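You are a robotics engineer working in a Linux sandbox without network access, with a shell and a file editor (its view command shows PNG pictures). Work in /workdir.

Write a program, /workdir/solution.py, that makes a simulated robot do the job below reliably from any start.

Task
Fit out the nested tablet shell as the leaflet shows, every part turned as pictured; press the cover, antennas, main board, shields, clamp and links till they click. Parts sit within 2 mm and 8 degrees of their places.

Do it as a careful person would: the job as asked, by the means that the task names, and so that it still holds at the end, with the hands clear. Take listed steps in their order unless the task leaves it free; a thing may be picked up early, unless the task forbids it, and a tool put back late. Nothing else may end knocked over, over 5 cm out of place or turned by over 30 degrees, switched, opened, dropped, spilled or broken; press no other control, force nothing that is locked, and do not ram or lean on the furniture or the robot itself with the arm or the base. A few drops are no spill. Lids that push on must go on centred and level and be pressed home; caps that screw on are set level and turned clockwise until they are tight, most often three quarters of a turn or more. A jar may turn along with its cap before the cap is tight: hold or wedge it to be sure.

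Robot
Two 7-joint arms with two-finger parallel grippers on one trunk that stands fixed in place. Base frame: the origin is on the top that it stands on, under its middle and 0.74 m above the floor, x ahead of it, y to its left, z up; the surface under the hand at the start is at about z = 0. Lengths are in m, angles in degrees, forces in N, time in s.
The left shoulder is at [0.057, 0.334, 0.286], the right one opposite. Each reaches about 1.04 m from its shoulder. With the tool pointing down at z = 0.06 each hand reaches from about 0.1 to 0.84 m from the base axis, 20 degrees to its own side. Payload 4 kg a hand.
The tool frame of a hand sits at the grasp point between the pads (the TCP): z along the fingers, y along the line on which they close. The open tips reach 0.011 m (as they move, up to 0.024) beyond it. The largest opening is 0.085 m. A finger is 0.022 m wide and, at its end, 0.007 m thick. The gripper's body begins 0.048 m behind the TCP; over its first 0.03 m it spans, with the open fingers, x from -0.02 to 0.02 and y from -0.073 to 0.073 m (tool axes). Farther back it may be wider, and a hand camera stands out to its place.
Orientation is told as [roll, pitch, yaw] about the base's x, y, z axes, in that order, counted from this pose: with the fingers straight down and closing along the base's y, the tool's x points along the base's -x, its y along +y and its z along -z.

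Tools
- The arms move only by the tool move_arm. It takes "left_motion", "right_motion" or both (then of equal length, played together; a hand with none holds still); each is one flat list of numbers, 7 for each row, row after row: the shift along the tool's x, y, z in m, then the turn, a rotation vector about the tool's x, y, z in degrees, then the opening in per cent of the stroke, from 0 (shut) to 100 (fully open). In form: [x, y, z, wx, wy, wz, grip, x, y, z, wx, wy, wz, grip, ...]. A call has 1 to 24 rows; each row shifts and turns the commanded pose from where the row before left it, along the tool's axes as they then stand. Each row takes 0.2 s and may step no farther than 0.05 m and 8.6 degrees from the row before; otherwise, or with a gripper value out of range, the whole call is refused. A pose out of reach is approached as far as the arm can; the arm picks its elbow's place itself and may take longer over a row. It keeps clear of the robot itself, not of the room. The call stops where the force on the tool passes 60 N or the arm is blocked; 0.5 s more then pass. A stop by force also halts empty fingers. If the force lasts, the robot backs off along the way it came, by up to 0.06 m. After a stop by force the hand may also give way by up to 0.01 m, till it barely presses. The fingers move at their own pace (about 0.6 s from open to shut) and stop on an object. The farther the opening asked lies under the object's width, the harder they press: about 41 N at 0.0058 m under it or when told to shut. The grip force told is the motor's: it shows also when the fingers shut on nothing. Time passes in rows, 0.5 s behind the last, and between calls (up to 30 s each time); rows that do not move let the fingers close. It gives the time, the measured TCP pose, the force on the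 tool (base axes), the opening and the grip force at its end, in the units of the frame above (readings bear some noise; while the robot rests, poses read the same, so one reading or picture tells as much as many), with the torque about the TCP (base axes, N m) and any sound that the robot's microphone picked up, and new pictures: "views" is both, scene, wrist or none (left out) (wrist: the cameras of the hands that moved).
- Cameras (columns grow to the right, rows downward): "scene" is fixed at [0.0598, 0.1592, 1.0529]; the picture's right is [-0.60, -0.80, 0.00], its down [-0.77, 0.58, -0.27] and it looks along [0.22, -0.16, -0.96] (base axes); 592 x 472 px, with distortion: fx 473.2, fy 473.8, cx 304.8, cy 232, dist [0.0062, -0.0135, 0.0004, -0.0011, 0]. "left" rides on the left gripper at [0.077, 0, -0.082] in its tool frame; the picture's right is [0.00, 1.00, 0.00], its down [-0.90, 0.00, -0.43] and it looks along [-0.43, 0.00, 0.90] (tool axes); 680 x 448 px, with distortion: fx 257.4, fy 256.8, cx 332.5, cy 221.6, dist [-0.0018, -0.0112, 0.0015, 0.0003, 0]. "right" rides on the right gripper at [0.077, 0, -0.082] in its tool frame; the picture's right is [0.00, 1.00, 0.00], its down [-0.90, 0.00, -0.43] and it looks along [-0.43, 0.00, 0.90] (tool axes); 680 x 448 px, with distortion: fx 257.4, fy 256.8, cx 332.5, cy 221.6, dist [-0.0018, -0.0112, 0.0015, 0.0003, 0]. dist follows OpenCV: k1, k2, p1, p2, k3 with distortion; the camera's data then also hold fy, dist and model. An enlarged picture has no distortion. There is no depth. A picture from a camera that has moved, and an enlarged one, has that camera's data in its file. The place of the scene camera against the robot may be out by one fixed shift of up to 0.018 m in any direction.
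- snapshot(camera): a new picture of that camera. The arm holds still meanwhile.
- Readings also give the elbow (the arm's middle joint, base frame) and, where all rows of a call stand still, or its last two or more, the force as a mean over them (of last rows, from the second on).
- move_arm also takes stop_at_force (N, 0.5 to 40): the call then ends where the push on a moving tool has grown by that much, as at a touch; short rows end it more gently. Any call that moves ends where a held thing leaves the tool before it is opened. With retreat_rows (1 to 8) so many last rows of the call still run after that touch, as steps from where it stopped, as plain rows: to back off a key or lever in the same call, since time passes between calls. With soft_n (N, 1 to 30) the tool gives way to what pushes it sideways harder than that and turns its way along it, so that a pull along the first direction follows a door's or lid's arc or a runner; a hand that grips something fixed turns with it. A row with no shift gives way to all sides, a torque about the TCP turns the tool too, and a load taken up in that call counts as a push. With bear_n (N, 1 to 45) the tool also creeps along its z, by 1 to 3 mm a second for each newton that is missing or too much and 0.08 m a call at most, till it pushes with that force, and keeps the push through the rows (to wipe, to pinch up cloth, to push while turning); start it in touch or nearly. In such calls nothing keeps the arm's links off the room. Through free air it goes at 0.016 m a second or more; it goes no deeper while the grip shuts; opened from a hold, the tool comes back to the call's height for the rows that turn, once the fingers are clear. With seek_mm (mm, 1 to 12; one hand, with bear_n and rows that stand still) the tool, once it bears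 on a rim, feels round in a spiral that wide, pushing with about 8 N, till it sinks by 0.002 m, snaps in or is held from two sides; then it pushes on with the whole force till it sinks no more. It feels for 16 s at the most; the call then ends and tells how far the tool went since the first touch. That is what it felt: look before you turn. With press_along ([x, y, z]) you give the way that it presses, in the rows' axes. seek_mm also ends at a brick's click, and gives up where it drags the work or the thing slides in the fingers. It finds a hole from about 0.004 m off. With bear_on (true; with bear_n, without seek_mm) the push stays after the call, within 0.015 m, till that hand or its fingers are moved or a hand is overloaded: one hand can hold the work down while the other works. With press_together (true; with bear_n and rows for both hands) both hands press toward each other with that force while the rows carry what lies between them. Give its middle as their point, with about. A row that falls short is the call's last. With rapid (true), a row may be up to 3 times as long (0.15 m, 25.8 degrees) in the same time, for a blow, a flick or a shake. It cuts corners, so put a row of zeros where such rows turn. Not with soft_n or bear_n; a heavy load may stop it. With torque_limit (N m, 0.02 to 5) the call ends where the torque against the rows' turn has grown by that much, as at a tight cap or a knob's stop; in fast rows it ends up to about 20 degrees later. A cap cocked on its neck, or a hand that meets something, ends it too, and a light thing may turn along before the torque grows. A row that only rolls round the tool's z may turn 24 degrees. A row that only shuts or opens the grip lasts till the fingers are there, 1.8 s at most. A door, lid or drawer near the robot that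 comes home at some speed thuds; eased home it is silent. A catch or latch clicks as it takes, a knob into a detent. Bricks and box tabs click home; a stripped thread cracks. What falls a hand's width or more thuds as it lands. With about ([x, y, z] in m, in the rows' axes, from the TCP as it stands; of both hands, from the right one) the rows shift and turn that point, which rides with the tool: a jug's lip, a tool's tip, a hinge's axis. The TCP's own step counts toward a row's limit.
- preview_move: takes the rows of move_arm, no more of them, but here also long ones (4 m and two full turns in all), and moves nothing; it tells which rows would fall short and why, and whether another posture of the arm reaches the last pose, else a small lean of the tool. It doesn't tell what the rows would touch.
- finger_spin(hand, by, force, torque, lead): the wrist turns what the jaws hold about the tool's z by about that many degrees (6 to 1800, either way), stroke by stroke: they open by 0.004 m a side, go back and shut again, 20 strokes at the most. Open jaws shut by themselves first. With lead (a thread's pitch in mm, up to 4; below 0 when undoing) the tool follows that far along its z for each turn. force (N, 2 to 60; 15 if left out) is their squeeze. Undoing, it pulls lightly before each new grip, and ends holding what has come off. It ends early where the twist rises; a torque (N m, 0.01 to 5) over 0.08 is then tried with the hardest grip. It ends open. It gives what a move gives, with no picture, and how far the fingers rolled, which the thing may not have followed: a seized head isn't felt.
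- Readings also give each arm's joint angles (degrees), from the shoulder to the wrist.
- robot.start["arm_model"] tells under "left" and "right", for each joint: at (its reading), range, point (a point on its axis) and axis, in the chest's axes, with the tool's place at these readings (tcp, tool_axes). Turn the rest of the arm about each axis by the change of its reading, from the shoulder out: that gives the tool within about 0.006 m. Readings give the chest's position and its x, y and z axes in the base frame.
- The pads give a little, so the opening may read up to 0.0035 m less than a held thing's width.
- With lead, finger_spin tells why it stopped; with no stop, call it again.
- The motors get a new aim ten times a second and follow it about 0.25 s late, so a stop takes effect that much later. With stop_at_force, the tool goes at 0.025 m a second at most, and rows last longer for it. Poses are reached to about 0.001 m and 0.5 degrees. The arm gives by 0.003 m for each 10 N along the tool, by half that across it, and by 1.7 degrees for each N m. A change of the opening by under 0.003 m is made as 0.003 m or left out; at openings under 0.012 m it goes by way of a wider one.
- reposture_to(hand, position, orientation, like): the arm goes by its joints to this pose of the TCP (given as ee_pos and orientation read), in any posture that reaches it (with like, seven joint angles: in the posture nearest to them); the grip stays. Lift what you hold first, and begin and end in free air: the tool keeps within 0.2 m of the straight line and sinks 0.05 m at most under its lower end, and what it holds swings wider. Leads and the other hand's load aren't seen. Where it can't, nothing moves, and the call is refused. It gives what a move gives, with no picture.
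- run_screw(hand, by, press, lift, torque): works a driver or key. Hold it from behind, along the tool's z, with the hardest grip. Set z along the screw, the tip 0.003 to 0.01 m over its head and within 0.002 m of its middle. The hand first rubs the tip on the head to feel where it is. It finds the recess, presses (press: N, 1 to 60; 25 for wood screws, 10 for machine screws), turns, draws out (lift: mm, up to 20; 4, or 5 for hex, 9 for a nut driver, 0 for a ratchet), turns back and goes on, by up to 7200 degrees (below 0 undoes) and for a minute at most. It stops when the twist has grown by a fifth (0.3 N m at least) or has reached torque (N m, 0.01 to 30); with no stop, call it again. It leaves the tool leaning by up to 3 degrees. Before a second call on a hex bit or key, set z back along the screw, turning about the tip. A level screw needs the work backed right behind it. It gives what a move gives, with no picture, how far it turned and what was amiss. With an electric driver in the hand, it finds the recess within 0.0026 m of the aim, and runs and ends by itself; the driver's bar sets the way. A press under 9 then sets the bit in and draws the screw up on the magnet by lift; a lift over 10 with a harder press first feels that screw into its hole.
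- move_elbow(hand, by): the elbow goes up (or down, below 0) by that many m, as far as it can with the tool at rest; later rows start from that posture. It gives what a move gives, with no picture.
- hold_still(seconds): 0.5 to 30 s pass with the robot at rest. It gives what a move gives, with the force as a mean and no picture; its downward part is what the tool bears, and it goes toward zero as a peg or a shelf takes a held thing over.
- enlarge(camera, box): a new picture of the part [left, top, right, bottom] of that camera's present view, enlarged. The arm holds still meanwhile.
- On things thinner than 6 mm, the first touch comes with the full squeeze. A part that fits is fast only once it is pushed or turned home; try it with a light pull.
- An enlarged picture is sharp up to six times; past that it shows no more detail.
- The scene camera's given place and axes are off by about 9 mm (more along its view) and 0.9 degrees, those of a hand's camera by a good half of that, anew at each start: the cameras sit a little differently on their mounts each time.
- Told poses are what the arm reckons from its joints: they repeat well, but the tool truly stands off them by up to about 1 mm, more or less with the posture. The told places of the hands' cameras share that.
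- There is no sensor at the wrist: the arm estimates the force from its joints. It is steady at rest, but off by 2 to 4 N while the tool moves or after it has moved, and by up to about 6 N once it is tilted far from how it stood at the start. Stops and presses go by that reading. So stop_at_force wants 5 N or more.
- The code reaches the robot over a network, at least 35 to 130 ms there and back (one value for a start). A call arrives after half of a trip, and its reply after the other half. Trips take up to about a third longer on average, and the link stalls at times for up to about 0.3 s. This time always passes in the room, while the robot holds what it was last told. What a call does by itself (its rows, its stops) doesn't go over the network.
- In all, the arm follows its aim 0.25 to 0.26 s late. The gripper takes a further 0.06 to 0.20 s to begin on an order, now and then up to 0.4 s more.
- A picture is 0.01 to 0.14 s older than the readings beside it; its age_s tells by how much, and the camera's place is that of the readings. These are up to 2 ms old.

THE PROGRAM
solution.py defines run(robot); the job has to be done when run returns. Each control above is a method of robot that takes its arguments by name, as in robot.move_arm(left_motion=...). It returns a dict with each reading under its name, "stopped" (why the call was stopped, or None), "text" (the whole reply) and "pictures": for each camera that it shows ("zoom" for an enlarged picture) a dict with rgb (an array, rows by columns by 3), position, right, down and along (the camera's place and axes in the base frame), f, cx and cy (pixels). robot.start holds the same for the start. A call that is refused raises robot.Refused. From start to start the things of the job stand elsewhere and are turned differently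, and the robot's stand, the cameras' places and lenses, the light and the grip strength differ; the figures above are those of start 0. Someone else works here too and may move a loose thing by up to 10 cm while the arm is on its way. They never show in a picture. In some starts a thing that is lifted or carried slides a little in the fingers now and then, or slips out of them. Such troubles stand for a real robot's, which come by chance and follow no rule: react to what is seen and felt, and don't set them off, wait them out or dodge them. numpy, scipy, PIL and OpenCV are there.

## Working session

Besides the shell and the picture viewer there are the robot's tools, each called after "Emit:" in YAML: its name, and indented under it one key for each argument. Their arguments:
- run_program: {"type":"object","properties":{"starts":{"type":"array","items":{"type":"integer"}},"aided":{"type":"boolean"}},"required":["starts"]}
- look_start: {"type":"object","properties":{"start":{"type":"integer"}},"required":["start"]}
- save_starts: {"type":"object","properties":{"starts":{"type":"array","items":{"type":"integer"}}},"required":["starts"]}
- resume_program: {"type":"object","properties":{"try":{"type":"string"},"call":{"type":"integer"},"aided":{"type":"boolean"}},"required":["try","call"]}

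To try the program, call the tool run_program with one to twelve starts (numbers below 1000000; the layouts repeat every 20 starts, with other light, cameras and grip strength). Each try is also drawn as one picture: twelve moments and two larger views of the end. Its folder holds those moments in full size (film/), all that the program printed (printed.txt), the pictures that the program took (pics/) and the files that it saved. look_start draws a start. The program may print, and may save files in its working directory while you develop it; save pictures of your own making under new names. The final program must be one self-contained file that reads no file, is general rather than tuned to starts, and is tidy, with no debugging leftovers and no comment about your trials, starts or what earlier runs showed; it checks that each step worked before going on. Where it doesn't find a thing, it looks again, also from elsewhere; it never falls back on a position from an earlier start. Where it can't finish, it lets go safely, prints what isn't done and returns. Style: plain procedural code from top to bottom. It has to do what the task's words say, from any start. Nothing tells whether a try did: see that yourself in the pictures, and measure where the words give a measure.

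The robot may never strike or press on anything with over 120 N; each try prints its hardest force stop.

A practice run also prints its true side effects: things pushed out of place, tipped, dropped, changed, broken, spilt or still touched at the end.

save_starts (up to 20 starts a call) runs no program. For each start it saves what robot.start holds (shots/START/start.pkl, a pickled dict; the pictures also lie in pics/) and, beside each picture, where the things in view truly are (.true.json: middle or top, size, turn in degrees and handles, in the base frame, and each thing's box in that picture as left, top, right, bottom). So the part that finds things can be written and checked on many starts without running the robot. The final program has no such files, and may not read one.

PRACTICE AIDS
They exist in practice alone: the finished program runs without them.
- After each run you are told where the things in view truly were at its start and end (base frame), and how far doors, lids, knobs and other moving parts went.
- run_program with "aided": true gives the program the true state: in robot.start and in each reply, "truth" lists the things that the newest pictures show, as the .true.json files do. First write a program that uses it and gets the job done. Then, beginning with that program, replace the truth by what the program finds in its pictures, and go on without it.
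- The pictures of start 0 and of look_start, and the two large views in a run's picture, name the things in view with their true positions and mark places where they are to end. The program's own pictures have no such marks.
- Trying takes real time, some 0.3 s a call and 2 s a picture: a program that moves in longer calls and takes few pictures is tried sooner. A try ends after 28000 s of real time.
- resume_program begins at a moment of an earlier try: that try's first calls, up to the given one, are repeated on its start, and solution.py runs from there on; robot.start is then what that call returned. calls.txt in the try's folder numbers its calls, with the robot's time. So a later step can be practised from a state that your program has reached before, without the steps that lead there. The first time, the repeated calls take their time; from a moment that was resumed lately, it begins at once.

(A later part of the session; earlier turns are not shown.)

```bash
cd /workdir && cat src/d_plan.py
```

```text
# ---------------------------------------------------------------- the leaflet's steps

# A part's place in the shell's frame, the height of the brackets round it, the hand's yaw
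# against it (0 closes the fingers across the shell) and, if it clicks, where along it to press.
Seat = namedtuple("Seat", "kind x y level brackets closing press yaw", defaults=[None, 0])

SEATS = [
    Seat(CHARGING_BOARD, 102.5, 0, 0, 2.5, 0),
    Seat(COVER, 108.5, 0, 2.0, 0, 0, press=-2),
    Seat(SPEAKER, 90, 53, 0, 2.5, 90),
    Seat(SPEAKER, 90, -53, 0, 2.5, 90),
    Seat(MOTOR, 48, -62, 0, 2.5, 90),
    Seat(JACK, 48, 63, 0, 2.5, 90),
    Seat(KEYS, -16, 63, 0, 2.5, 90),
    Seat(FRONT_CAMERA, -96, -59, 0, 2.5, 90),
    Seat(REAR_CAMERA, -96, 59, 0, 2.5, 90),
    Seat(ANTENNA, -62, 59, 0, 2.5, 90, press=0),
    Seat(ANTENNA, -62, -59, 0, 2.5, 90, press=0),
    Seat(MAIN_BOARD, -73, 0, 1.5, 4.0, 90, press=0),
    Seat(LARGE_SHIELD, -76, 24, 2.7, 0, 0, press=0),
    Seat(SMALL_SHIELD, -76, -22, 2.7, 0, 0, press=0),
    Seat(CLAMP, -37, 0, 0.3, 2.5, 0, press=0),
    Seat(CELL, 19, 31, 0, 2.5, 0),
    Seat(CELL, 19, -31, 0, 2.5, 0),
    Seat(LINK, -38, 33, 3.0, 0, 0, press=-5),
    Seat(LINK, -38, -33, 3.0, 0, 0, press=-5),
]


def frame_of(seat):
    return level_frame(seat.x, seat.y, seat.level, seat.yaw)


# ---------------------------------------------------------------- planning, in the shell's frame

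# How a part is held: the hand's yaw against it and its lean, the fingertips' middle in the part's
# frame, the part's width there, and how far above its goal the fingers have to let it go.
Grip = namedtuple("Grip", "yaw lean tips width drop")
# One carry of a part by one hand.
Carry = namedtuple("Carry", "cost hand start goal grip")

TABLE_LEVEL, MAT_LEVEL, STAND_LEVEL = -FLOOR, 5 - FLOOR, 13 - FLOOR
PLATE_LEVEL, STOP_LEVEL, RIM_LEVEL = -2.0, 5.0, 8.0
BENCH_HALF, MAT_HALF, NEST_HALF, INNER_HALF = np.array([(600, 300), (121, 117), (133, 88), (115.4, 70.4)])
RELIEF_PITCH = 0.5
FINGER_WIDTH, FINGER_THICKNESS, PLAY = 22.0, 7.0, 6.0
SAFE_BITE, DEEP_BITE = 3.4, 4.0
LEANS = (0, -10, 10, -15, 15, -20, 20, -25, 25, -30, -35)
TURNING_LEAN = 66.0
RESTING_COST = 4.0
BAYS = [seat for seat in SEATS if seat.kind is CELL]


def shell_relief(fitted):
    """A map of how high the nest with its stops, the shell and the parts already in it stand over the shell's floor."""
    points = plan_grid(*NEST_HALF, RELIEF_PITCH)
    spread = np.abs(points[..., :2])
    outside, at_stops = (spread - INNER_HALF).max(-1), (spread.min(-1) < 13) | np.all(spread > [91, 46], -1)
    relief = np.select([outside <= 0, outside < 3.5, at_stops & (outside < 12)], [0.0, RIM_LEVEL, STOP_LEVEL], PLATE_LEVEL)
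    for boss in BOSSES:
        relief[np.linalg.norm(points[..., :2] - boss[:2], axis=-1) < 3] = boss[2]
    for seat in SEATS:
        local = points - [seat.x, seat.y, 0]
        beyond = np.abs(local[..., :2]) - np.array(seat.kind.size[:2]) / 2
        arm = 5.2 if min(seat.kind.size[:2]) >= 20 else 3.0
        brackets = (beyond.min(-1) > -arm) & (np.abs(beyond.max(-1) - 1.1) < 0.8)
        relief = np.maximum(relief, seat.brackets * brackets)
        if seat in fitted:
            near = beyond.max(-1) < 0.1
            tops = np.array([mark.top for mark in seat.kind.marks] + [0])[topmost_marks(seat.kind, local[near] * 0.99)]
            relief[near] = np.maximum(relief[near], seat.level + tops)
    return relief


def relief_cells(points):
    return np.rint((np.clip(points[..., :2], -BENCH_HALF, BENCH_HALF) + BENCH_HALF) / RELIEF_PITCH).astype(np.int32)


def bench_relief(job, current):
    """The shell's map with the bench round it: the mats, the stands, and on them the parts whose turn has not come."""
    relief = np.pad(shell_relief(job.fitted), np.outer((BENCH_HALF - NEST_HALF)[::-1] / RELIEF_PITCH, [1, 1]).astype(int),
                    constant_values=TABLE_LEVEL)
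    for mat in job.mats:
        cv2.fillConvexPoly(relief, relief_cells(outward(mat, corners(*MAT_HALF + 1))), MAT_LEVEL)
    for seat, stand in job.stands.items():
        length, width, height = seat.kind.size
        if seat in job.fitted or seat is current:
            length, width, height = length - 5, width - 5, 0
        cv2.fillConvexPoly(relief, relief_cells(outward(stand, corners(length / 2, width / 2))), STAND_LEVEL + height)
    return relief


def depth_in_ground(relief, frame, points):
    """How deep points of a frame lie in what is below them."""
    places = outward(frame, points)
    cells = relief_cells(places)
    return relief[cells[..., 1], cells[..., 0]] - places[..., 2]


def best_grip(kind, start, goal, yaw, lean, relief):
    """Slides the fingers along the part to where they get the deepest hold that fits at both ends; with its cost."""
    body, axes = kind.marks[0], turn("z", yaw)
    length, width = abs([2 * body.half_x, 2 * body.half_y, 0] @ axes[:, 0]), abs(kind.size @ axes[:, 1])
    middle = axes[:, 0] * ([body.x, body.y, 0] @ axes[:, 0])
    needed = min(SAFE_BITE, body.top + 1.2)
    side = np.linspace(-0.5, 0.5, 41) * (2 if body.round else length - 1)
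    shifts = np.arange(-round(length / 2 + 8), round(length / 2 + 8) + 0.1, 0.5)
    half = FINGER_WIDTH / 2 + 0.8
    rim = [(x, 0) for x in np.linspace(-half, half, 25)] + [(x, z) for x in (-half, half) for z in range(1, 12)]
    across = width / 2 + np.linspace(0.8, FINGER_THICKNESS + PLAY / 2 + 0.5, 11)
    fingers = np.array([(x, y, z) for x, z in rim for y in (*across, *-across)]) @ turn("y", lean).T
    points = middle + (fingers + np.outer(shifts, [1, 0, 0])[:, None]) @ axes.T
    at_start, at_goal = (depth_in_ground(relief, end, points).max(1) + 0.3 for end in (start, goal))
    along, sine, cosine = side - shifts[:, None], np.sin(np.radians(lean)), np.cos(np.radians(lean))
    outside = (np.abs(along) * cosine - FINGER_WIDTH / 2 + 1) / max(abs(sine), 0.01)
    underside = np.maximum(-along * sine / cosine, np.where(along * sine < 0, 100.0 * (outside > 0), outside))
    lowest = np.percentile(underside, min(100 * 5 / np.ptp(side), 50), axis=1)
    height = np.maximum(np.clip(at_goal, body.top - lowest - DEEP_BITE, body.top - lowest - needed), at_start)
    bite, drop = body.top - lowest - height, np.maximum(at_goal - height, 0)
    depths = np.clip(body.top - underside - height[:, None], 1e-6, 3)
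    off_centre = np.abs(depths @ side / depths.sum(1))
    costs = (0.4 * (DEEP_BITE - bite) + 3 * np.maximum(needed - bite, 0) + 0.5 * drop + off_centre / 12
             + np.abs(shifts) / 100 + 100 * (bite < 0.5) + 100 * (drop > 4.8))
    best = costs.argmin()
    tips = middle + axes[:, 0] * shifts[best] + UP * height[best]
    return costs[best], Grip(yaw, lean, tips, width, drop[best])


def gripping(hand, frame, grip):
    """The pose of the hand that holds a part at this frame of the base."""
    tips = compose(frame, tool_frame(Pose(grip.tips, grip.yaw, grip.lean)))
    return pose_of(tips._replace(origin=outward(tips, [0, 0, -tip_reach(hand, grip.width)])))


def strain(hand, frame, grip):
    """How awkward it is for a hand to hold a part at this frame; without end if it cannot."""
    pose = gripping(hand, compose(hand.shell, frame), grip)
    if not (within_reach(hand, pose) and abs(pose.roll) < 30 and min(LEANS) - 1 < pose.lean < max(LEANS) + 10):
        return np.inf
    return max(np.linalg.norm(wrist_from_shoulder(hand, pose)) - 620, 0) / 60 + abs(pose.roll) / 10


def carries(hands, kind, frame, goal, closings, relief):
    """The ways in which one hand can carry a part to a goal, cheapest first."""
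    found = []
    starts = [compose(frame, level_frame(0, 0, 0, spin)) for spin in range(0, 360, kind.period or 30)]
    for hand in hands:
        for yaw in [closing + flip for closing in closings for flip in (0, 180)]:
            kept = 0
            for lean in LEANS:
                rough = Grip(yaw, lean, np.zeros(3), 20.0, 0.0)
                if kept >= 3 or strain(hand, goal, rough) == np.inf:
                    continue
                ends = [unwound(hand, gripping(hand, compose(hand.shell, end), rough)).yaw for end in (*starts, goal)]
                swings = np.abs(np.array(ends[:-1]) - ends[-1]) / (30 if kind is CHARGING_BOARD else 200)
                swings += np.abs(np.array(ends[:-1]) - hand.pose.yaw) / 1000 + 0.4 * hand.parked
                efforts = swings + [strain(hand, start, rough) for start in starts]
                kept += efforts.min() < np.inf
                for number in np.argsort(efforts)[:1 if lean else 4]:
                    if efforts[number] < np.inf:
                        cost, grip = best_grip(kind, starts[number], goal, yaw, lean, relief)
                        cost += strain(hand, starts[number], grip) + strain(hand, goal, grip) + swings[number]
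                        found.append(Carry(cost + abs(lean) / 8 + 2 * bool(lean and kind.skirt), hand, starts[number], goal, grip))
    return sorted((carry for carry in found if carry.cost < 50), key=lambda carry: carry.cost)


def resting_places(job, seat, frame, relief):
    """Where a part can be put down, to take it anew: its own stand, and where a battery bay bears all its quarters."""
    kind = seat.kind
    if seat in job.stands and np.linalg.norm(job.stands[seat].origin - frame.origin) > 5:
        yield job.stands[seat]
    outline = plan_grid(kind.size[0] / 2 - 0.5, kind.size[1] / 2 - 0.5, 0.5)
    for bay in BAYS if kind is not CHARGING_BOARD else ():
        for yaw in range(0, kind.period or 1, 45):
            ground = depth_in_ground(relief, level_frame(bay.x, bay.y, 0, yaw), outline)
            borne = outline[(ground > ground.max() - 0.1) & np.all(np.abs(outline[..., :2]) > 2, -1)]
            if len(np.unique(borne[:, :2] > 0, axis=0)) == 4:
                yield level_frame(bay.x, bay.y, ground.max(), yaw)


def bad_omen(carry, failed):
    """The added cost of a carry for being like one in which the fingers did not get hold of the part."""
    between = abs(wrap(yaw_of(carry.start) + carry.grip.yaw - yaw_of(failed.start) - failed.grip.yaw))
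    same = between < 20 and carry.hand is failed.hand and carry.grip.lean == failed.grip.lean
    return 2.5 * (abs(wrap(between, 180)) < 20) + 2.0 * same


def plan(job, seat, frame):
    """First carries that bring a part toward its seat: straight there, or by way of a resting place."""
    kind, hands, relief = seat.kind, job.hands, job.relief
    options = carries(hands, kind, frame, frame_of(seat), [seat.closing], relief)
    if len(options) < 2 or options[0].cost > RESTING_COST or job.failed:
        closings = [0, 90] if max(kind.size) < 40 else [seat.closing]
        for place in resting_places(job, seat, frame, relief):
            onward = carries(hands, kind, place, frame_of(seat), [seat.closing], relief)
            if onward:
                options += [carry._replace(cost=carry.cost + onward[0].cost + RESTING_COST)
                            for carry in carries(hands, kind, frame, place, closings, relief)]
    return sorted(options, key=lambda carry: carry.cost + sum(bad_omen(carry, failed) for failed in job.failed))


def roomier_place(kind, frame, relief):
    """Where a part can be slid to, over level ground, so that the fingers get room round it."""
    start = at_level(levelled(frame), lowest_level(frame, kind.size))
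    foot, surround = (plan_grid(kind.size[0] / 2 + margin, kind.size[1] / 2 + margin, 1.0) for margin in (0, 12))
    options = []
    for direction in range(0, 360, 15):
        in_way = np.sum(depth_in_ground(relief, start, foot) > 1.2)
        for distance in range(2, 40, 2):
            place = nudged(start, [*turn("z", direction)[:, 0] * distance, 0, 0, 0])
            before, in_way = in_way, np.sum(depth_in_ground(relief, place, foot) > 1.2)
            unevenness = np.minimum(np.abs(depth_in_ground(relief, place, surround)), 4).mean()
            options.append((unevenness + distance / 300 + 9 * (in_way > before) + 3 * (distance < 7), place))
            if in_way > before:
                break
    return min(options, key=lambda option: option[0])[1]


def free_spot(kind, frame, relief):
    """A point on a part, near its middle, and a yaw at which shut fingertips touch it and nothing beside it."""
    tips = plan_grid(FINGER_WIDTH / 2 + 1, FINGER_THICKNESS + 1, 1.0)
    options = []
    for offset, yaw in product(plan_grid(6, 6, 2.0).reshape(-1, 3), yaw_of(frame) + np.array([0, 90, 45, 135])):
        point = outward(frame, offset + UP * kind.size[2])
        in_way = depth_in_ground(relief, level_frame(*point, yaw), tips).max() + 1
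        options.append((np.linalg.norm(offset) + 10 * max(in_way, 0), point, yaw))
    return min(options, key=lambda option: option[0])[1:]


def turning_grip(shape):
    """The steeply leaning grip that stands a part on its side. Only the fingers' low corners hold the part,
    so far toward one edge that the other edge will come down to the ground with the fingers' other corners."""
    half, tip_edge = shape.size[0] / 2, turn("y", TURNING_LEAN)[:, 0] * FINGER_WIDTH
    corner = np.array([0.8 if shape.marks[0].round else min(half - 1.8, tip_edge[0] - half + 0.5), 0, 0.3])
    return Grip(0, TURNING_LEAN, corner - tip_edge / 2, shape.size[1], 0.0)


def stood_up(frame, grip):
    """Where a part from this frame is once the hand has leaned over by a quarter turn, with its fingers on the ground."""
    axes = frame.axes @ turn("y", -90)
    tips = frame.origin + UP * np.cos(np.radians(TURNING_LEAN)) * FINGER_WIDTH / 2
    return Frame(tips - axes @ grip.tips, axes)


def turnings(hands, shape, place):
    """The hands that can stand up a part which lies at this frame of the shell; each with its frame and the poses on the way."""
    grip = turning_grip(shape)
    for hand, spin in product(hands, (0, 180)):
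        start = compose(hand.shell, nudged(place, [0, 0, 0, 0, 0, spin]))
        flat, upright = (gripping(hand, frame, grip) for frame in (start, stood_up(start, grip)))
        poses = [raised(flat, 45), flat, raised(flat, 20), raised(upright, 20), upright]
        if all(within_reach(hand, pose) for pose in poses):
            yield hand, start, poses


def turning_seat(job, shape):
    """Where a tumbled part is turned over: in the near battery bay, askew toward an arm that can lean there."""
    bay = BAYS[1]
    seats = [Seat(shape, bay.x, bay.y, CELL.size[2] * (bay in job.fitted), 0, 90, yaw=yaw) for yaw in (-38, 38)]
    return max(seats, key=lambda seat: any(turnings(job.hands, shape, frame_of(seat))))
```

```bash
cd /workdir && cat src/e_look.py
```

```text
# ---------------------------------------------------------------- looking for a part

LEAFLET_FOOT = 190.0
MAT_SQUARES = [(side * x, y) for side in (-1, 1) for x, y in ((225, -110), (400, -110), (400, 70), (225, 70))]
BENCH_SQUARES = np.array([(x, y) for x in range(-400, 401, 200) for y in (-110, 80)])
# The levels at which a loose part may lie, and the colour round it there.
GROUNDS = ((STAND_LEVEL, MAT), (MAT_LEVEL, MAT), (TABLE_LEVEL, TABLE), (3.0, SHELL_GREY))


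def overlook(hands, x, y, half, yaw):
    """A sharp picture, from as straight above as a hand gets, of a square of the bench; x, y and yaw are the shell's."""
    choices = [(hand, viewpoints(hand, outward(hand.shell, [x, y, 0]), yaw_of(hand.shell) + yaw, 1.9 * half, ahead=12))
               for hand in hands]
    choices = [(min(cost for cost, _ in options) + hand.parked, hand, options) for hand, options in choices if options]
    for _, hand, options in sorted(choices, key=lambda choice: choice[0]):
        try:
            take_turn(hand, hands)
            go_to_look(hand, options)
        except OutOfSight:
            continue
        square = [x, y, 0] + corners(half + 35, half + 35)
        return [(hand, close_view(hand, outward(hand.shell, square)), outward(hand.shell, [x, y, 0]), half)]
    return []


def survey(hands, squares, half, yaw):
    return [picture for x, y in squares for picture in overlook(hands, x, y, half, yaw)]


def candidates(kind, pictures, grounds):
    """The likeliest frames of a part in these pictures, in the shell's frame, with their scores."""
    spots = [(score, frame, hand, view) for hand, view, middle, half in pictures for level, colour in grounds
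             for score, frame in spot_parts(view, kind, middle + UP * (level - kind.skirt), half + 20, colour, 3)
             if score > 0.2 and inward(hand.shell, frame.origin)[1] < LEAFLET_FOOT]
    found = []
    for score, frame, hand, view in sorted(spots, key=lambda spot: -spot[0])[:12 * len(grounds)]:
        for guess in either_way(kind, frame):
            frame, support = fit_part(view, kind, guess, 2.0, 7.0)
            flaws = colour_miss(view, kind, frame) + vagueness([view], kind, frame)
            found.append((1.5 * score + 0.7 * support - 2 * flaws, relative(hand.shell, frame)))
    return found


def overlap(kind, frame, other_kind, other_frame):
    """Whether, seen from above, the middle of one of two parts lies in the other."""
    return any(np.all(np.abs(inward(levelled(outer), inner.origin)[:2]) < np.array(size[:2]) / 2 + 3)
               for size, outer, inner in ((kind.size, frame, other_frame), (other_kind.size, other_frame, frame)))


def find_mat(pictures, side):
    """The frame of the light blue mat on one side of the shell; of each spot the dullest picture counts, for the glare."""
    grid = plan_grid(330, 330, 2.0) + [side * 330, -20, MAT_LEVEL]
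    layers = [sample(view, outward(hand.shell, grid)) for hand, view, _, _ in pictures]
    blue = np.min([np.where(inside, colours[..., 2], np.inf) for colours, inside in layers], axis=0)
    return spot_rectangle(np.where(blue < np.inf, blue, TABLE[2]), grid, MAT_HALF, {0: 1.0, 12: 0.0}, 1.0)[1]


def find_stands(job):
    """Looks over both mats and notes where the part for each seat lies; big parts come first, as small ones show in them."""
    pictures = survey(job.hands, MAT_SQUARES, 100, 0)
    job.mats = [find_mat(pictures, side) for side in (-1, 1)]
    found = [(score + kind.size[0] * kind.size[1] / 4000, kind, frame) for kind in dict.fromkeys(seat.kind for seat in SEATS)
             for score, frame in candidates(kind, pictures, GROUNDS[:1]) if score > 0.5]
    for _, kind, frame in sorted(found, key=lambda candidate: -candidate[0]):
        seats = [seat for seat in SEATS if seat.kind is kind and seat not in job.stands]
        if seats and not any(overlap(kind, frame, seat.kind, stand) for seat, stand in job.stands.items()):
            job.stands[seats[0]] = frame


def depths_under(kind, place, relief):
    """How deep the points of a part's foot would lie in what is known to be at this frame of the shell."""
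    return depth_in_ground(relief, place, plan_grid(kind.size[0] / 2 - 1, kind.size[1] / 2 - 1, 1.0))


def search(job, seat, last):
    """Where a part may be, in any posture: close to where it was last, farther round that, and then anywhere on the bench.
    A match counts less where something else is known to lie."""
    rounds = [(BENCH_SQUARES, 100, 270), (BENCH_SQUARES + [60, -60], 100, 90), (BENCH_SQUARES - [60, -60], 100, 180)]
    if last is not None:
        rounds[:0] = [([last[:2]], 60, 0), (last[:2] + corners(70, 70)[:, :2], 70, 90)]
    tried = [frame_of(other).origin for other in job.fitted if other.kind is seat.kind]
    for squares, half, yaw in rounds:
        pictures, found = survey(job.hands, squares, half, yaw), []
        for number, shape in enumerate(postures(seat.kind)):
            for score, frame in candidates(shape, pictures, GROUNDS[min(number, 1):]):
                taken = np.median(depths_under(shape, frame, job.relief)) > min(3.5, 1 - frame.origin[2])
                found.append((score - 0.2 * number - 0.5 * taken, frame))
        fresh = (frame for score, frame in sorted(found, key=lambda candidate: -candidate[0]) if score > 0.35
                 and all(np.linalg.norm((frame.origin - place)[:2]) > min(seat.kind.size[:2]) * 0.7 for place in tried))
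        for frame in islice(fresh, 1 + min(len(squares), 3)):
            tried.append(frame.origin)
            yield frame


# ---------------------------------------------------------------- measuring a part

def view_of(hand, kind, frame, margin):
    outline = corners(kind.size[0] / 2 + margin, kind.size[1] / 2 + margin, kind.size[2])
    return close_view(hand, outward(frame, outline))


def triangulate(views, kind, frames):
    """Slides a part's frame in each of two pictures along its line of sight, to where the two come nearest."""
    tops = np.array([outward(frame, UP * kind.size[2]) for frame in frames])
    sights = tops - [view.camera.origin for view in views]
    shares = np.linalg.lstsq(sights.T * [1, -1], tops[1] - tops[0], rcond=None)[0]
    return [frame._replace(origin=frame.origin + share * sight) for frame, share, sight in zip(frames, shares, sights)]


def fit_in_both(views, kind, guesses, shift, angle, tilt=4.0):
    """How well two pictures bear out the part, and its frame in space."""
    frames = triangulate(views, kind, [fit_part(view, kind, guess, shift, angle)[0] for view, guess in zip(views, guesses)])
    frame = frames[0]._replace(origin=(frames[0].origin + frames[1].origin) / 2)
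    offsets = [np.clip(frame.origin - seen.origin, -0.8, 0.8) for seen in frames]
    views = [SimpleNamespace(**{**vars(view), "camera": view.camera._replace(origin=view.camera.origin + offset)})
             for view, offset in zip(views, offsets)]
    for _ in range(2):
        frame, support = settle_on_edges(views, kind, frame, (2, 2, 2, tilt, tilt, 3))
    return support - 2 * max(min(colour_miss(view, kind, frame) for view in views) - 0.25, 0), frame


def fits_near(views, kind, guess):
    """Fits of a part: first as it is thought to lie, then anywhere near there at any height, turn and tilt."""
    yield fit_in_both(views, kind, [guess, guess], 5.0, 9.0)
    spots = [max((spot_parts(view, kind, guess.origin, 16, colour, 1)[0] for colour in (MAT, TABLE, SHELL_GREY)),
                 key=lambda spot: spot[0])[1] for view in views]
    top = np.mean([outward(frame, UP * kind.size[2]) for frame in triangulate(views, kind, spots)], axis=0)
    for tilt, count in ((0, 1), (12, 6), (26, 10), (40, 12)):
        for flat, direction in product(either_way(kind, spots[0]), np.arange(count) * 360 / count):
            axes = small_turn(turn("z", direction) @ [tilt, 0, 0]) @ flat.axes
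            support, frame = fit_in_both(views, kind, [Frame(top - axes @ UP * kind.size[2], axes)] * 2, 2.0, 6.0 + tilt / 5)
            yield support, frame
            if support > 0.45:
                yield fit_in_both(views, kind, [frame, frame], 2.0, 3.0)


def on_stand(kind, place):
    return (abs(place.origin[2] + kind.skirt - STAND_LEVEL) < 1.8 and tilt_of(place) < 5
            and np.any(np.abs(place.origin[:2]) > NEST_HALF))


def implausibility(kind, place, relief):
    """What speaks against a part at this frame of the shell: it would be sunk into something, or hang in the air."""
    depths = depths_under(kind, place, relief)
    return 0.15 * max(np.percentile(depths, 80) - kind.skirt - 1.5, 0) + 0.04 * max(-depths.max() - 3, 0)


def recognise(views, kind, guess, shell, relief):
    """The first of a part's postures that two pictures bear out near the guess, and its frame there."""
    for shape in postures(kind):
        best = (0.67, None, None)
        for support, frame in fits_near(views, shape, guess):
            score, place = support - 2 * vagueness(views, shape, frame), relative(shell, frame)
            if shape is not kind:
                score -= implausibility(shape, place, relief) + on_stand(shape, place)
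            elif support < 0.85 and not on_stand(kind, place):
                score -= implausibility(kind, place, relief)
            best = max(best, (score, support, frame), key=lambda fit: fit[0])
            if best[0] > 0.85:
                break
        if best[1]:
            return shape, come_to_rest(views, shape, *best[1:])
    raise Missing(f"the {kind.name} is not there")


def come_to_rest(views, kind, support, frame):
    """The frame without the tilt and height that are only the pictures' error."""
    flat = level_frame(*(outward(frame, UP * kind.size[2]) - UP * kind.size[2]), yaw_of(frame))
    flat_support, flat = fit_in_both(views, kind, [flat, flat], 2.0, 4.0, tilt=0.0)
    if flat_support < support - 0.12 or tilt_of(frame) > 12:
        return frame
    levels = FLOOR + np.array([STAND_LEVEL - kind.skirt, MAT_LEVEL, TABLE_LEVEL])
    level = levels[np.abs(levels - flat.origin[2]).argmin()]
    return at_level(levelled(flat), level if abs(level - flat.origin[2]) < 1.8 else flat.origin[2])


def look_twice(hand, kind, guess, yaw):
    """Close pictures of a part from two sides."""
    options = viewpoints(hand, guess.origin, yaw, CLEAR_HEIGHT + max(kind.size) / 2)
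    go_to_look(hand, options)
    first = view_of(hand, kind, guess, 16)

    def parallax(pose):
        sights = guess.origin - [first.camera.origin, outward(tool_frame(pose), hand.mount.origin)]
        return np.linalg.norm(np.subtract(*(sights / sights[:, 2:])))

    go_to_look(hand, [(cost + abs(unwound(hand, pose).yaw - hand.pose.yaw) / 30 + 60 * max(0.38 - parallax(pose), 0), pose)
                      for cost, pose in options if parallax(pose) > 0.2])
    return [first, view_of(hand, kind, guess, 16)]


def examine(hand, kind, guess, yaw, relief):
    """A part's posture and its frame in the base."""
    return recognise(look_twice(hand, kind, guess, yaw), kind, guess, hand.shell, relief)


def confirm(hand, kind, frame):
    """Looks at the part once more from between the open fingers."""
    seen, support = fit_part(view_of(hand, kind, frame, 8), kind, frame, 2.5, 2.0)
    if support < 0.4:
        raise Missing(f"the {kind.name} is no longer there")
    return seen._replace(origin=(seen.origin + frame.origin) / 2)


def sight_shell(hand):
    """The shell's frame as the camera finds it from here, which takes out the arm's error in this posture."""
    view = close_view(hand, outward(hand.shell, corners(125, 78)))
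    numbers, rays = find_bosses(view, hand.shell, 3.0)

    def misses(change):
        found = boss_misses(view.camera, nudged(hand.shell, change), numbers, rays).ravel() / 0.06
        return np.concatenate([found, change / [1, 1, 0.4, 0.08, 0.08, 0.2]])

    if len(numbers) < 2:
        return hand.shell
    return nudged(hand.shell, least_squares(misses, np.zeros(6), loss="soft_l1", f_scale=2.0).x)
```

```bash
cd /workdir && cat src/f_handle.py src/g_run.py
```

```text
# ---------------------------------------------------------------- taking, setting down and pressing

CARRY_LEVEL, RIBBON_CARRY_LEVEL = 34.0, 95.0
HARDEST_PRESS = 53.0


def holds(hand, grip):
    return hand.squeeze > 5 and grip.width - 3.6 < hand.gap < grip.width + 1.5


def carrying(hand, kind, frame, grip):
    """The pose that holds a part over this frame, just high enough to clear everything on the bench."""
    level = RIBBON_CARRY_LEVEL if kind is CHARGING_BOARD else CARRY_LEVEL
    return gripping(hand, at_level(frame, level + frame.origin[2] - lowest_level(frame, kind.size)), grip)


def poised(hand, frame, grip, distance):
    return gripping(hand, nudged(frame, [0, 0, distance, 0, 0, 0]), grip)


def held_frame(hand, grip):
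    return compose(hand.tool, relative(tool_frame(gripping(hand, ORIGIN, grip)), ORIGIN))


def take(hand, kind, frame, grip):
    """Grips a part and lifts it; gives the grip as it came out."""
    hand.opening = grip.width + PLAY
    travel(hand, poised(hand, frame, grip, 12), CLEAR_HEIGHT)
    frame = confirm(hand, kind, frame)
    go(hand, poised(hand, frame, grip, 7), step=4, across=0.6, upward=0.8)
    move(hand, poised(hand, frame, grip, -0.2), step=2)
    miss = (hand.tool.origin - gripping(hand, frame, grip).position) @ frame.axes @ turn("z", grip.yaw)
    if miss[2] > 2.2:
        raise Trouble(f"the fingers do not get down beside the {kind.name}")
    grip = grip._replace(tips=grip.tips + turn("z", grip.yaw) @ (miss * [1, 0, 1]))
    set_opening(hand, grip.width - 5)
    if not holds(hand, grip):
        raise Trouble(f"the fingers did not close on the {kind.name}")
    go(hand, carrying(hand, kind, frame, grip), step=6)
    if tilt_of(frame) > 1:
        go(hand, carrying(hand, kind, levelled(frame), grip), step=6)
    return grip


def check_hold(hand, kind, grip):
    """The grip as the camera sees it. The fingers keep a part centred and square, but it may slide along them;
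    one that seems to have come toward the camera may as well have sunk, which does no harm."""
    view = view_of(hand, kind, held_frame(hand, grip), 6)
    along = turn("z", grip.yaw)[:, 0]
    shifts = np.arange(-5, 5.1, 0.25)
    supports = [edge_support(view, kind, held_frame(hand, grip._replace(tips=grip.tips + along * shift))) for shift in shifts]
    best = np.argmax(supports - 0.1 * (np.abs(shifts) > 0.8))
    if not holds(hand, grip) or supports[best] < 0.25:
        raise Trouble(f"the {kind.name} has slipped in the fingers")
    return grip._replace(tips=grip.tips + along * (shifts[best] if shifts[best] < -1.6 else min(shifts[best] / 2, 0.5)))


def set_down(hand, kind, goal, grip):
    """Carries the held part to a frame of the shell, lowers it till it or the fingers touch, and lets go."""
    frame = compose(hand.shell, goal)
    go(hand, carrying(hand, kind, frame, grip), step=18)
    go(hand, gripping(hand, at_level(frame, FLOOR + 12), grip), step=6)
    grip = check_hold(hand, kind, grip)
    frame = at_level(levelled(compose(sight_shell(hand), goal)), frame.origin[2] + grip.drop)
    pose = gripping(hand, frame, grip)
    for height in (3.5, 5.5, 5.5):
        go(hand, raised(pose, height), step=3, across=0.3, upward=0.8)
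        move(hand, raised(pose, -1.5), step=1.2)
        miss = hand.tool.origin - pose.position
        if miss[2] < 0.7 or np.abs(miss[:2]).max() < 0.55:
            break
    move(hand, at_height(pose, hand.tool.origin[2]))
    set_opening(hand, grip.width + PLAY)
    go(hand, raised(pose, 22), step=6)


def let_go(hand):
    """Lowers whatever the fingers still hold onto what lies below, opens them and rises."""
    if hand.squeeze > 5 and hand.gap > 2:
        move(hand, at_height(hand.pose, tip_reach(hand, hand.gap)), step=3, stop_at_force=6)
        set_opening(hand, min(hand.gap + PLAY, STROKE))
    move(hand, at_height(hand.pose, max(hand.pose.position[2], CLEAR_HEIGHT)), step=8)


def bear_down(hand, touch, depths):
    """Pushes straight down, ever harder, till something clicks; gives how far over this pose the fingers stop."""
    at_rest, slack = hand.force, np.zeros(3)
    for depth in depths:
        reply = move(hand, touch._replace(position=touch.position - UP * depth + slack), step=1.5)
        if hand.clicked or reply["stopped"] or np.linalg.norm(hand.force) > HARDEST_PRESS:
            break
        slack += (hand.force - at_rest) * [0.2, 0.2, 0]
    proud = hand.tool.origin[2] - touch.position[2]
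    move(hand, raised(touch, 1), step=4)
    move(hand, raised(touch, 22), step=5)
    return proud


def touches(hands, point, yaw):
    """The hands and poses that put shut fingertips on a point of the shell's frame, along this yaw; easiest first.
    A leaning hand touches with the low edge of its tips, so it may as well stand crosswise."""
    options = []
    for hand, lean, turned in product(hands, (0, -12, -20, -28), (0, 90, 180, 270)):
        tip = [FINGER_WIDTH / 2 * -np.sign(lean), 0, tip_reach(hand, 0)]
        pose = Pose(outward(hand.shell, point), yaw_of(hand.shell) + yaw + turned, lean)
        pose = pose._replace(position=outward(tool_frame(pose), np.negative(tip)))
        if within_reach(hand, pose) and (turned % 180 == 0 or lean <= -20):
            swing = abs(unwound(hand, pose).yaw - hand.pose.yaw)
            options.append((hand.parked - lean / 6 + across_body(hand, pose) / 10 + swing / 400, hand, pose))
    return [option[1:] for option in sorted(options, key=lambda option: option[0])]


def hover(hands, point, yaw):
    """Brings shut fingertips just over a point of the shell's frame; gives the hand and the pose at which they touch it."""
    for hand, touch in touches(hands, point, yaw):
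        take_turn(hand, hands)
        if can_follow(hand, [raised(touch, 20), touch]):
            hand.opening = 0.0
            travel(hand, raised(touch, 12), CLEAR_HEIGHT)
            go(hand, raised(touch, 4), step=4, across=0.7, upward=0.5)
            return hand, touch
    raise Trouble("no hand gets there")


def press(hands, seat):
    """Presses on a part with shut fingers, till it clicks if it is to; tells whether it went home."""
    length, width, height = seat.kind.size
    spot = [seat.x + (seat.press or 0), np.clip(seat.y, -61, 61), seat.level + height]
    hand, touch = hover(hands, spot, 0 if length >= width else 90)
    if seat.press is None:
        return bear_down(hand, touch, [2.5]) < 1.0
    return bear_down(hand, touch, [4, 7, 10, 13, *range(16, 36, 2)]) < 0.4 or any(each.clicked for each in hands)


def drag(hands, kind, frame, goal, relief):
    """Slides a part from one frame of the shell to another, under a light push of the shut fingertips."""
    point, yaw = free_spot(kind, frame, relief)
    hand, touch = hover(hands, point, yaw)
    for depth in range(2, 10):
        move(hand, raised(touch, -depth), step=2)
        if hand.tool.origin[2] > hand.pose.position[2] + 1.4:
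            break
    angle = turn_from(kind, frame, goal)
    middle = outward(hand.shell, frame.origin)
    shift = outward(hand.shell, goal.origin) - middle
    end = hand.pose._replace(position=middle + turn("z", angle) @ (hand.pose.position - middle) + shift * [1, 1, 0],
                             yaw=hand.pose.yaw + angle)
    move(hand, end, step=2, stop_at_force=12)
    move(hand, raised(hand.pose, 24), step=5)


def stand_up(hands, shape, place):
    """Stands a part that lies upside down on its side; gives a level frame under it, with x the way its top faces."""
    for hand, start, poses in turnings(hands, shape, place):
        take_turn(hand, hands)
        if can_follow(hand, poses):
            grip = take(hand, shape, start, turning_grip(shape))
            goal = stood_up(start, grip)
            pose = gripping(hand, goal, grip)
            go(hand, raised(pose, 20), step=6)
            move(hand, pose, step=2)
            set_opening(hand, grip.width + PLAY)
            go(hand, raised(pose, 25), step=6)
            middle = outward(goal, UP * shape.size[2] / 2)
            return relative(hand.shell, level_frame(*middle[:2], start.origin[2], yaw_of(start)))
    raise Trouble(f"no hand can turn the {shape.name} over")


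def turn_over(hands, shape, place):
    """Stands a tumbled part on its side, unless it stands so, and pushes it over with the shut fingertips."""
    if shape.size[0] > shape.size[2]:
        place = stand_up(hands, shape, place)
    thickness, height = sorted(shape.size[::2])
    hand, touch = hover(hands, outward(place, [thickness / 2 + 6 + FINGER_WIDTH / 2, 0, height - 2.5]), yaw_of(place))
    move(hand, touch, step=2)
    move(hand, touch._replace(position=touch.position - compose(hand.shell, place).axes[:, 0] * 20), step=3)
    move(hand, raised(hand.pose, 24), step=5)
    return place

# ---------------------------------------------------------------- the job

TRIES = 30


def misplacement(kind, frame, goal):
    """How far the worst corner of a part lies from where it belongs, seen from above."""
    error = level_frame(*inward(goal, frame.origin)[:2], 0, turn_from(kind, goal, frame))
    outline = corners(kind.size[0] / 2, kind.size[1] / 2)
    return np.abs(outward(error, outline) - outline).max()


def choose_carry(job, seat, place):
    """The cheapest carry that an arm can follow, if any; its hand has the bench to itself afterwards."""
    for carry in plan(job, seat, place)[:12]:
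        hand = carry.hand
        take_turn(hand, job.hands)
        start, goal = (gripping(hand, compose(hand.shell, end), carry.grip) for end in (carry.start, carry.goal))
        if can_follow(hand, [raised(start, 30), start, raised(start, 20), raised(goal, 20), goal]):
            return carry
    return None


def look_at(job, seat, place):
    """Examines a part, if it can with the hand that will take it; gives that hand, its posture and its frame in the shell."""
    kind = seat.kind
    lookers = [(hand, hand.pose.yaw) for hand in sorted(job.hands, key=lambda hand: hand.parked)]
    carry = misplacement(kind, place, frame_of(seat)) > 4 and choose_carry(job, seat, place)
    if carry:
        lookers.insert(0, (carry.hand, yaw_of(compose(carry.hand.shell, carry.start)) + carry.grip.yaw))
    for hand, yaw in lookers:
        try:
            take_turn(hand, job.hands)
            shape, frame = examine(hand, kind, compose(hand.shell, place), yaw, job.relief)
        except OutOfSight:
            continue
        place = relative(hand.shell, frame)
        if any(twin.kind is kind and misplacement(kind, place, frame_of(twin)) < 2.5 and place.origin[2] < twin.level + 2.5
               for twin in job.fitted):
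            raise Missing(f"that {kind.name} is the one that is fitted already")
        if on_stand(shape, place):
            note_stand(job, seat, place)
        return hand, shape, place
    raise Missing(f"no camera gets over the {kind.name}")


def note_stand(job, seat, place):
    """Notes the stand that a part lies on; whatever else was taken to lie there lies elsewhere."""
    former = job.stands.pop(seat, None)
    for other, stand in list(job.stands.items()):
        if other not in job.fitted and overlap(seat.kind, place, other.kind, stand):
            del job.stands[other]
            if other.kind is seat.kind and former:
                job.stands[other] = former
    job.stands[seat] = place
    job.relief = bench_relief(job, seat)


def carry_on(job, seat, looker, carry):
    """Carries a part that has just been examined; gives the frame at which it was let go."""
    hand, start = carry.hand, compose(carry.hand.shell, carry.start)
    job.failed.append(carry)
    if hand is not looker:
        shape, seen = examine(hand, seat.kind, start, yaw_of(start) + carry.grip.yaw, job.relief)
        if shape is not seat.kind or misplacement(shape, seen, start) > 6:
            raise Trouble(f"the two cameras disagree on the {shape.name}")
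        start = aligned(shape, seen, start)
    grip = take(hand, seat.kind, start, carry.grip)
    job.failed.clear()
    set_down(hand, seat.kind, carry.goal, grip)
    return carry.goal


def in_seat(hand, seat, place):
    """Whether a part that the hand has just looked at lies in its seat."""
    if misplacement(seat.kind, place, frame_of(seat)) > 4:
        return False
    return misplacement(seat.kind, relative(sight_shell(hand), compose(hand.shell, place)), frame_of(seat)) < 1.6


def bring_nearer(job, seat, hand, place):
    """Slides a part into a seat that is close by, or carries it, or else makes room for the fingers; gives its new frame."""
    kind, goal = seat.kind, frame_of(seat)
    if misplacement(kind, place, goal) < 9 and job.attempts["slide"] < 2:
        job.attempts["slide"] += 1
    elif carry := len(job.failed) < 3 and choose_carry(job, seat, place):
        goal = carry_on(job, seat, hand, carry)
        job.attempts.clear()
        return goal
    else:
        goal = roomier_place(kind, place, job.relief)
        job.failed.clear()
    drag(job.hands, kind, place, goal, job.relief)
    return goal


def advance(job, seat, hand, shape, place):
    """Takes the next step with a part that the hand has just examined; gives where it lies then, or None once it is home."""
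    if shape is not seat.kind:
        bay = turning_seat(job, shape)
        if misplacement(shape, place, frame_of(bay)) > 4:
            place = bring_nearer(job, bay, hand, place)
        if misplacement(shape, place, frame_of(bay)) > 4:
            return place
        return turn_over(job.hands, shape, aligned(shape, levelled(place), frame_of(bay)))
    if in_seat(hand, seat, place) and job.attempts["press"] <= job.attempts["slide"]:
        job.attempts["press"] += 1
        return None if press(job.hands, seat) else frame_of(seat)
    return bring_nearer(job, seat, hand, place)


def fit_one(job, seat, place):
    """Finds a part, from this place on, brings it into its seat and presses it home, trying anew after each mishap.
    Tells whether all went smoothly."""
    places = search(job, seat, place and place.origin)
    job.relief, job.failed, job.attempts = bench_relief(job, seat), [], Counter()
    for hand in job.hands:
        hand.clicked = False
    smooth = True
    for _ in range(TRIES):
        try:
            place = place or next(places, None)
            if place is None:
                break
            place = advance(job, seat, *look_at(job, seat, place))
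            if place is None:
                job.fitted.append(seat)
                return smooth
            places = search(job, seat, place.origin)
        except Missing as trouble:
            print(f"{trouble}; looking elsewhere")
            place, smooth = None, False
        except Trouble as trouble:
            print(f"{trouble}; trying again")
            hand = min(job.hands, key=lambda each: each.parked)
            place, places, smooth = None, search(job, seat, inward(hand.shell, hand.tool.origin)), False
            let_go(hand)
    raise Trouble(f"the {seat.kind.name} could not be fitted")


def lies_on(upper, lower):
    apart = np.abs([upper.x - lower.x, upper.y - lower.y])
    return upper.level > lower.level and np.all(2 * apart < np.add(upper.kind.size, lower.kind.size)[:2])


def recheck(job):
    """Makes sure that the earlier parts which merely lie in their brackets, with nothing on them, are still there."""
    for seat in job.fitted[:-1]:
        if seat.press is None and not any(lies_on(other, seat) for other in job.fitted):
            job.fitted.remove(seat)
            fit_one(job, seat, frame_of(seat))


def run(robot):
    hands = [make_hand(robot, name) for name in ("left", "right")]
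    job = SimpleNamespace(hands=hands, mats=[], stands={}, fitted=[], relief=None, failed=[], attempts=Counter())
    try:
        find_shell(hands)
        find_stands(job)
        for seat in SEATS:
            if not fit_one(job, seat, job.stands.get(seat)) or seat is SEATS[-1]:
                recheck(job)
        print("All parts are fitted.")
    except (Trouble, robot.Refused) as trouble:
        print(f"Stopped: {trouble}. Not done:", ", ".join(seat.kind.name for seat in SEATS if seat not in job.fitted))
    for hand in sorted(hands, key=lambda each: each.parked):
        try:
            let_go(hand)
            park(hand)
        except (Trouble, robot.Refused) as trouble:
            print(f"The {hand.name} hand stays where it is: {trouble}")
```

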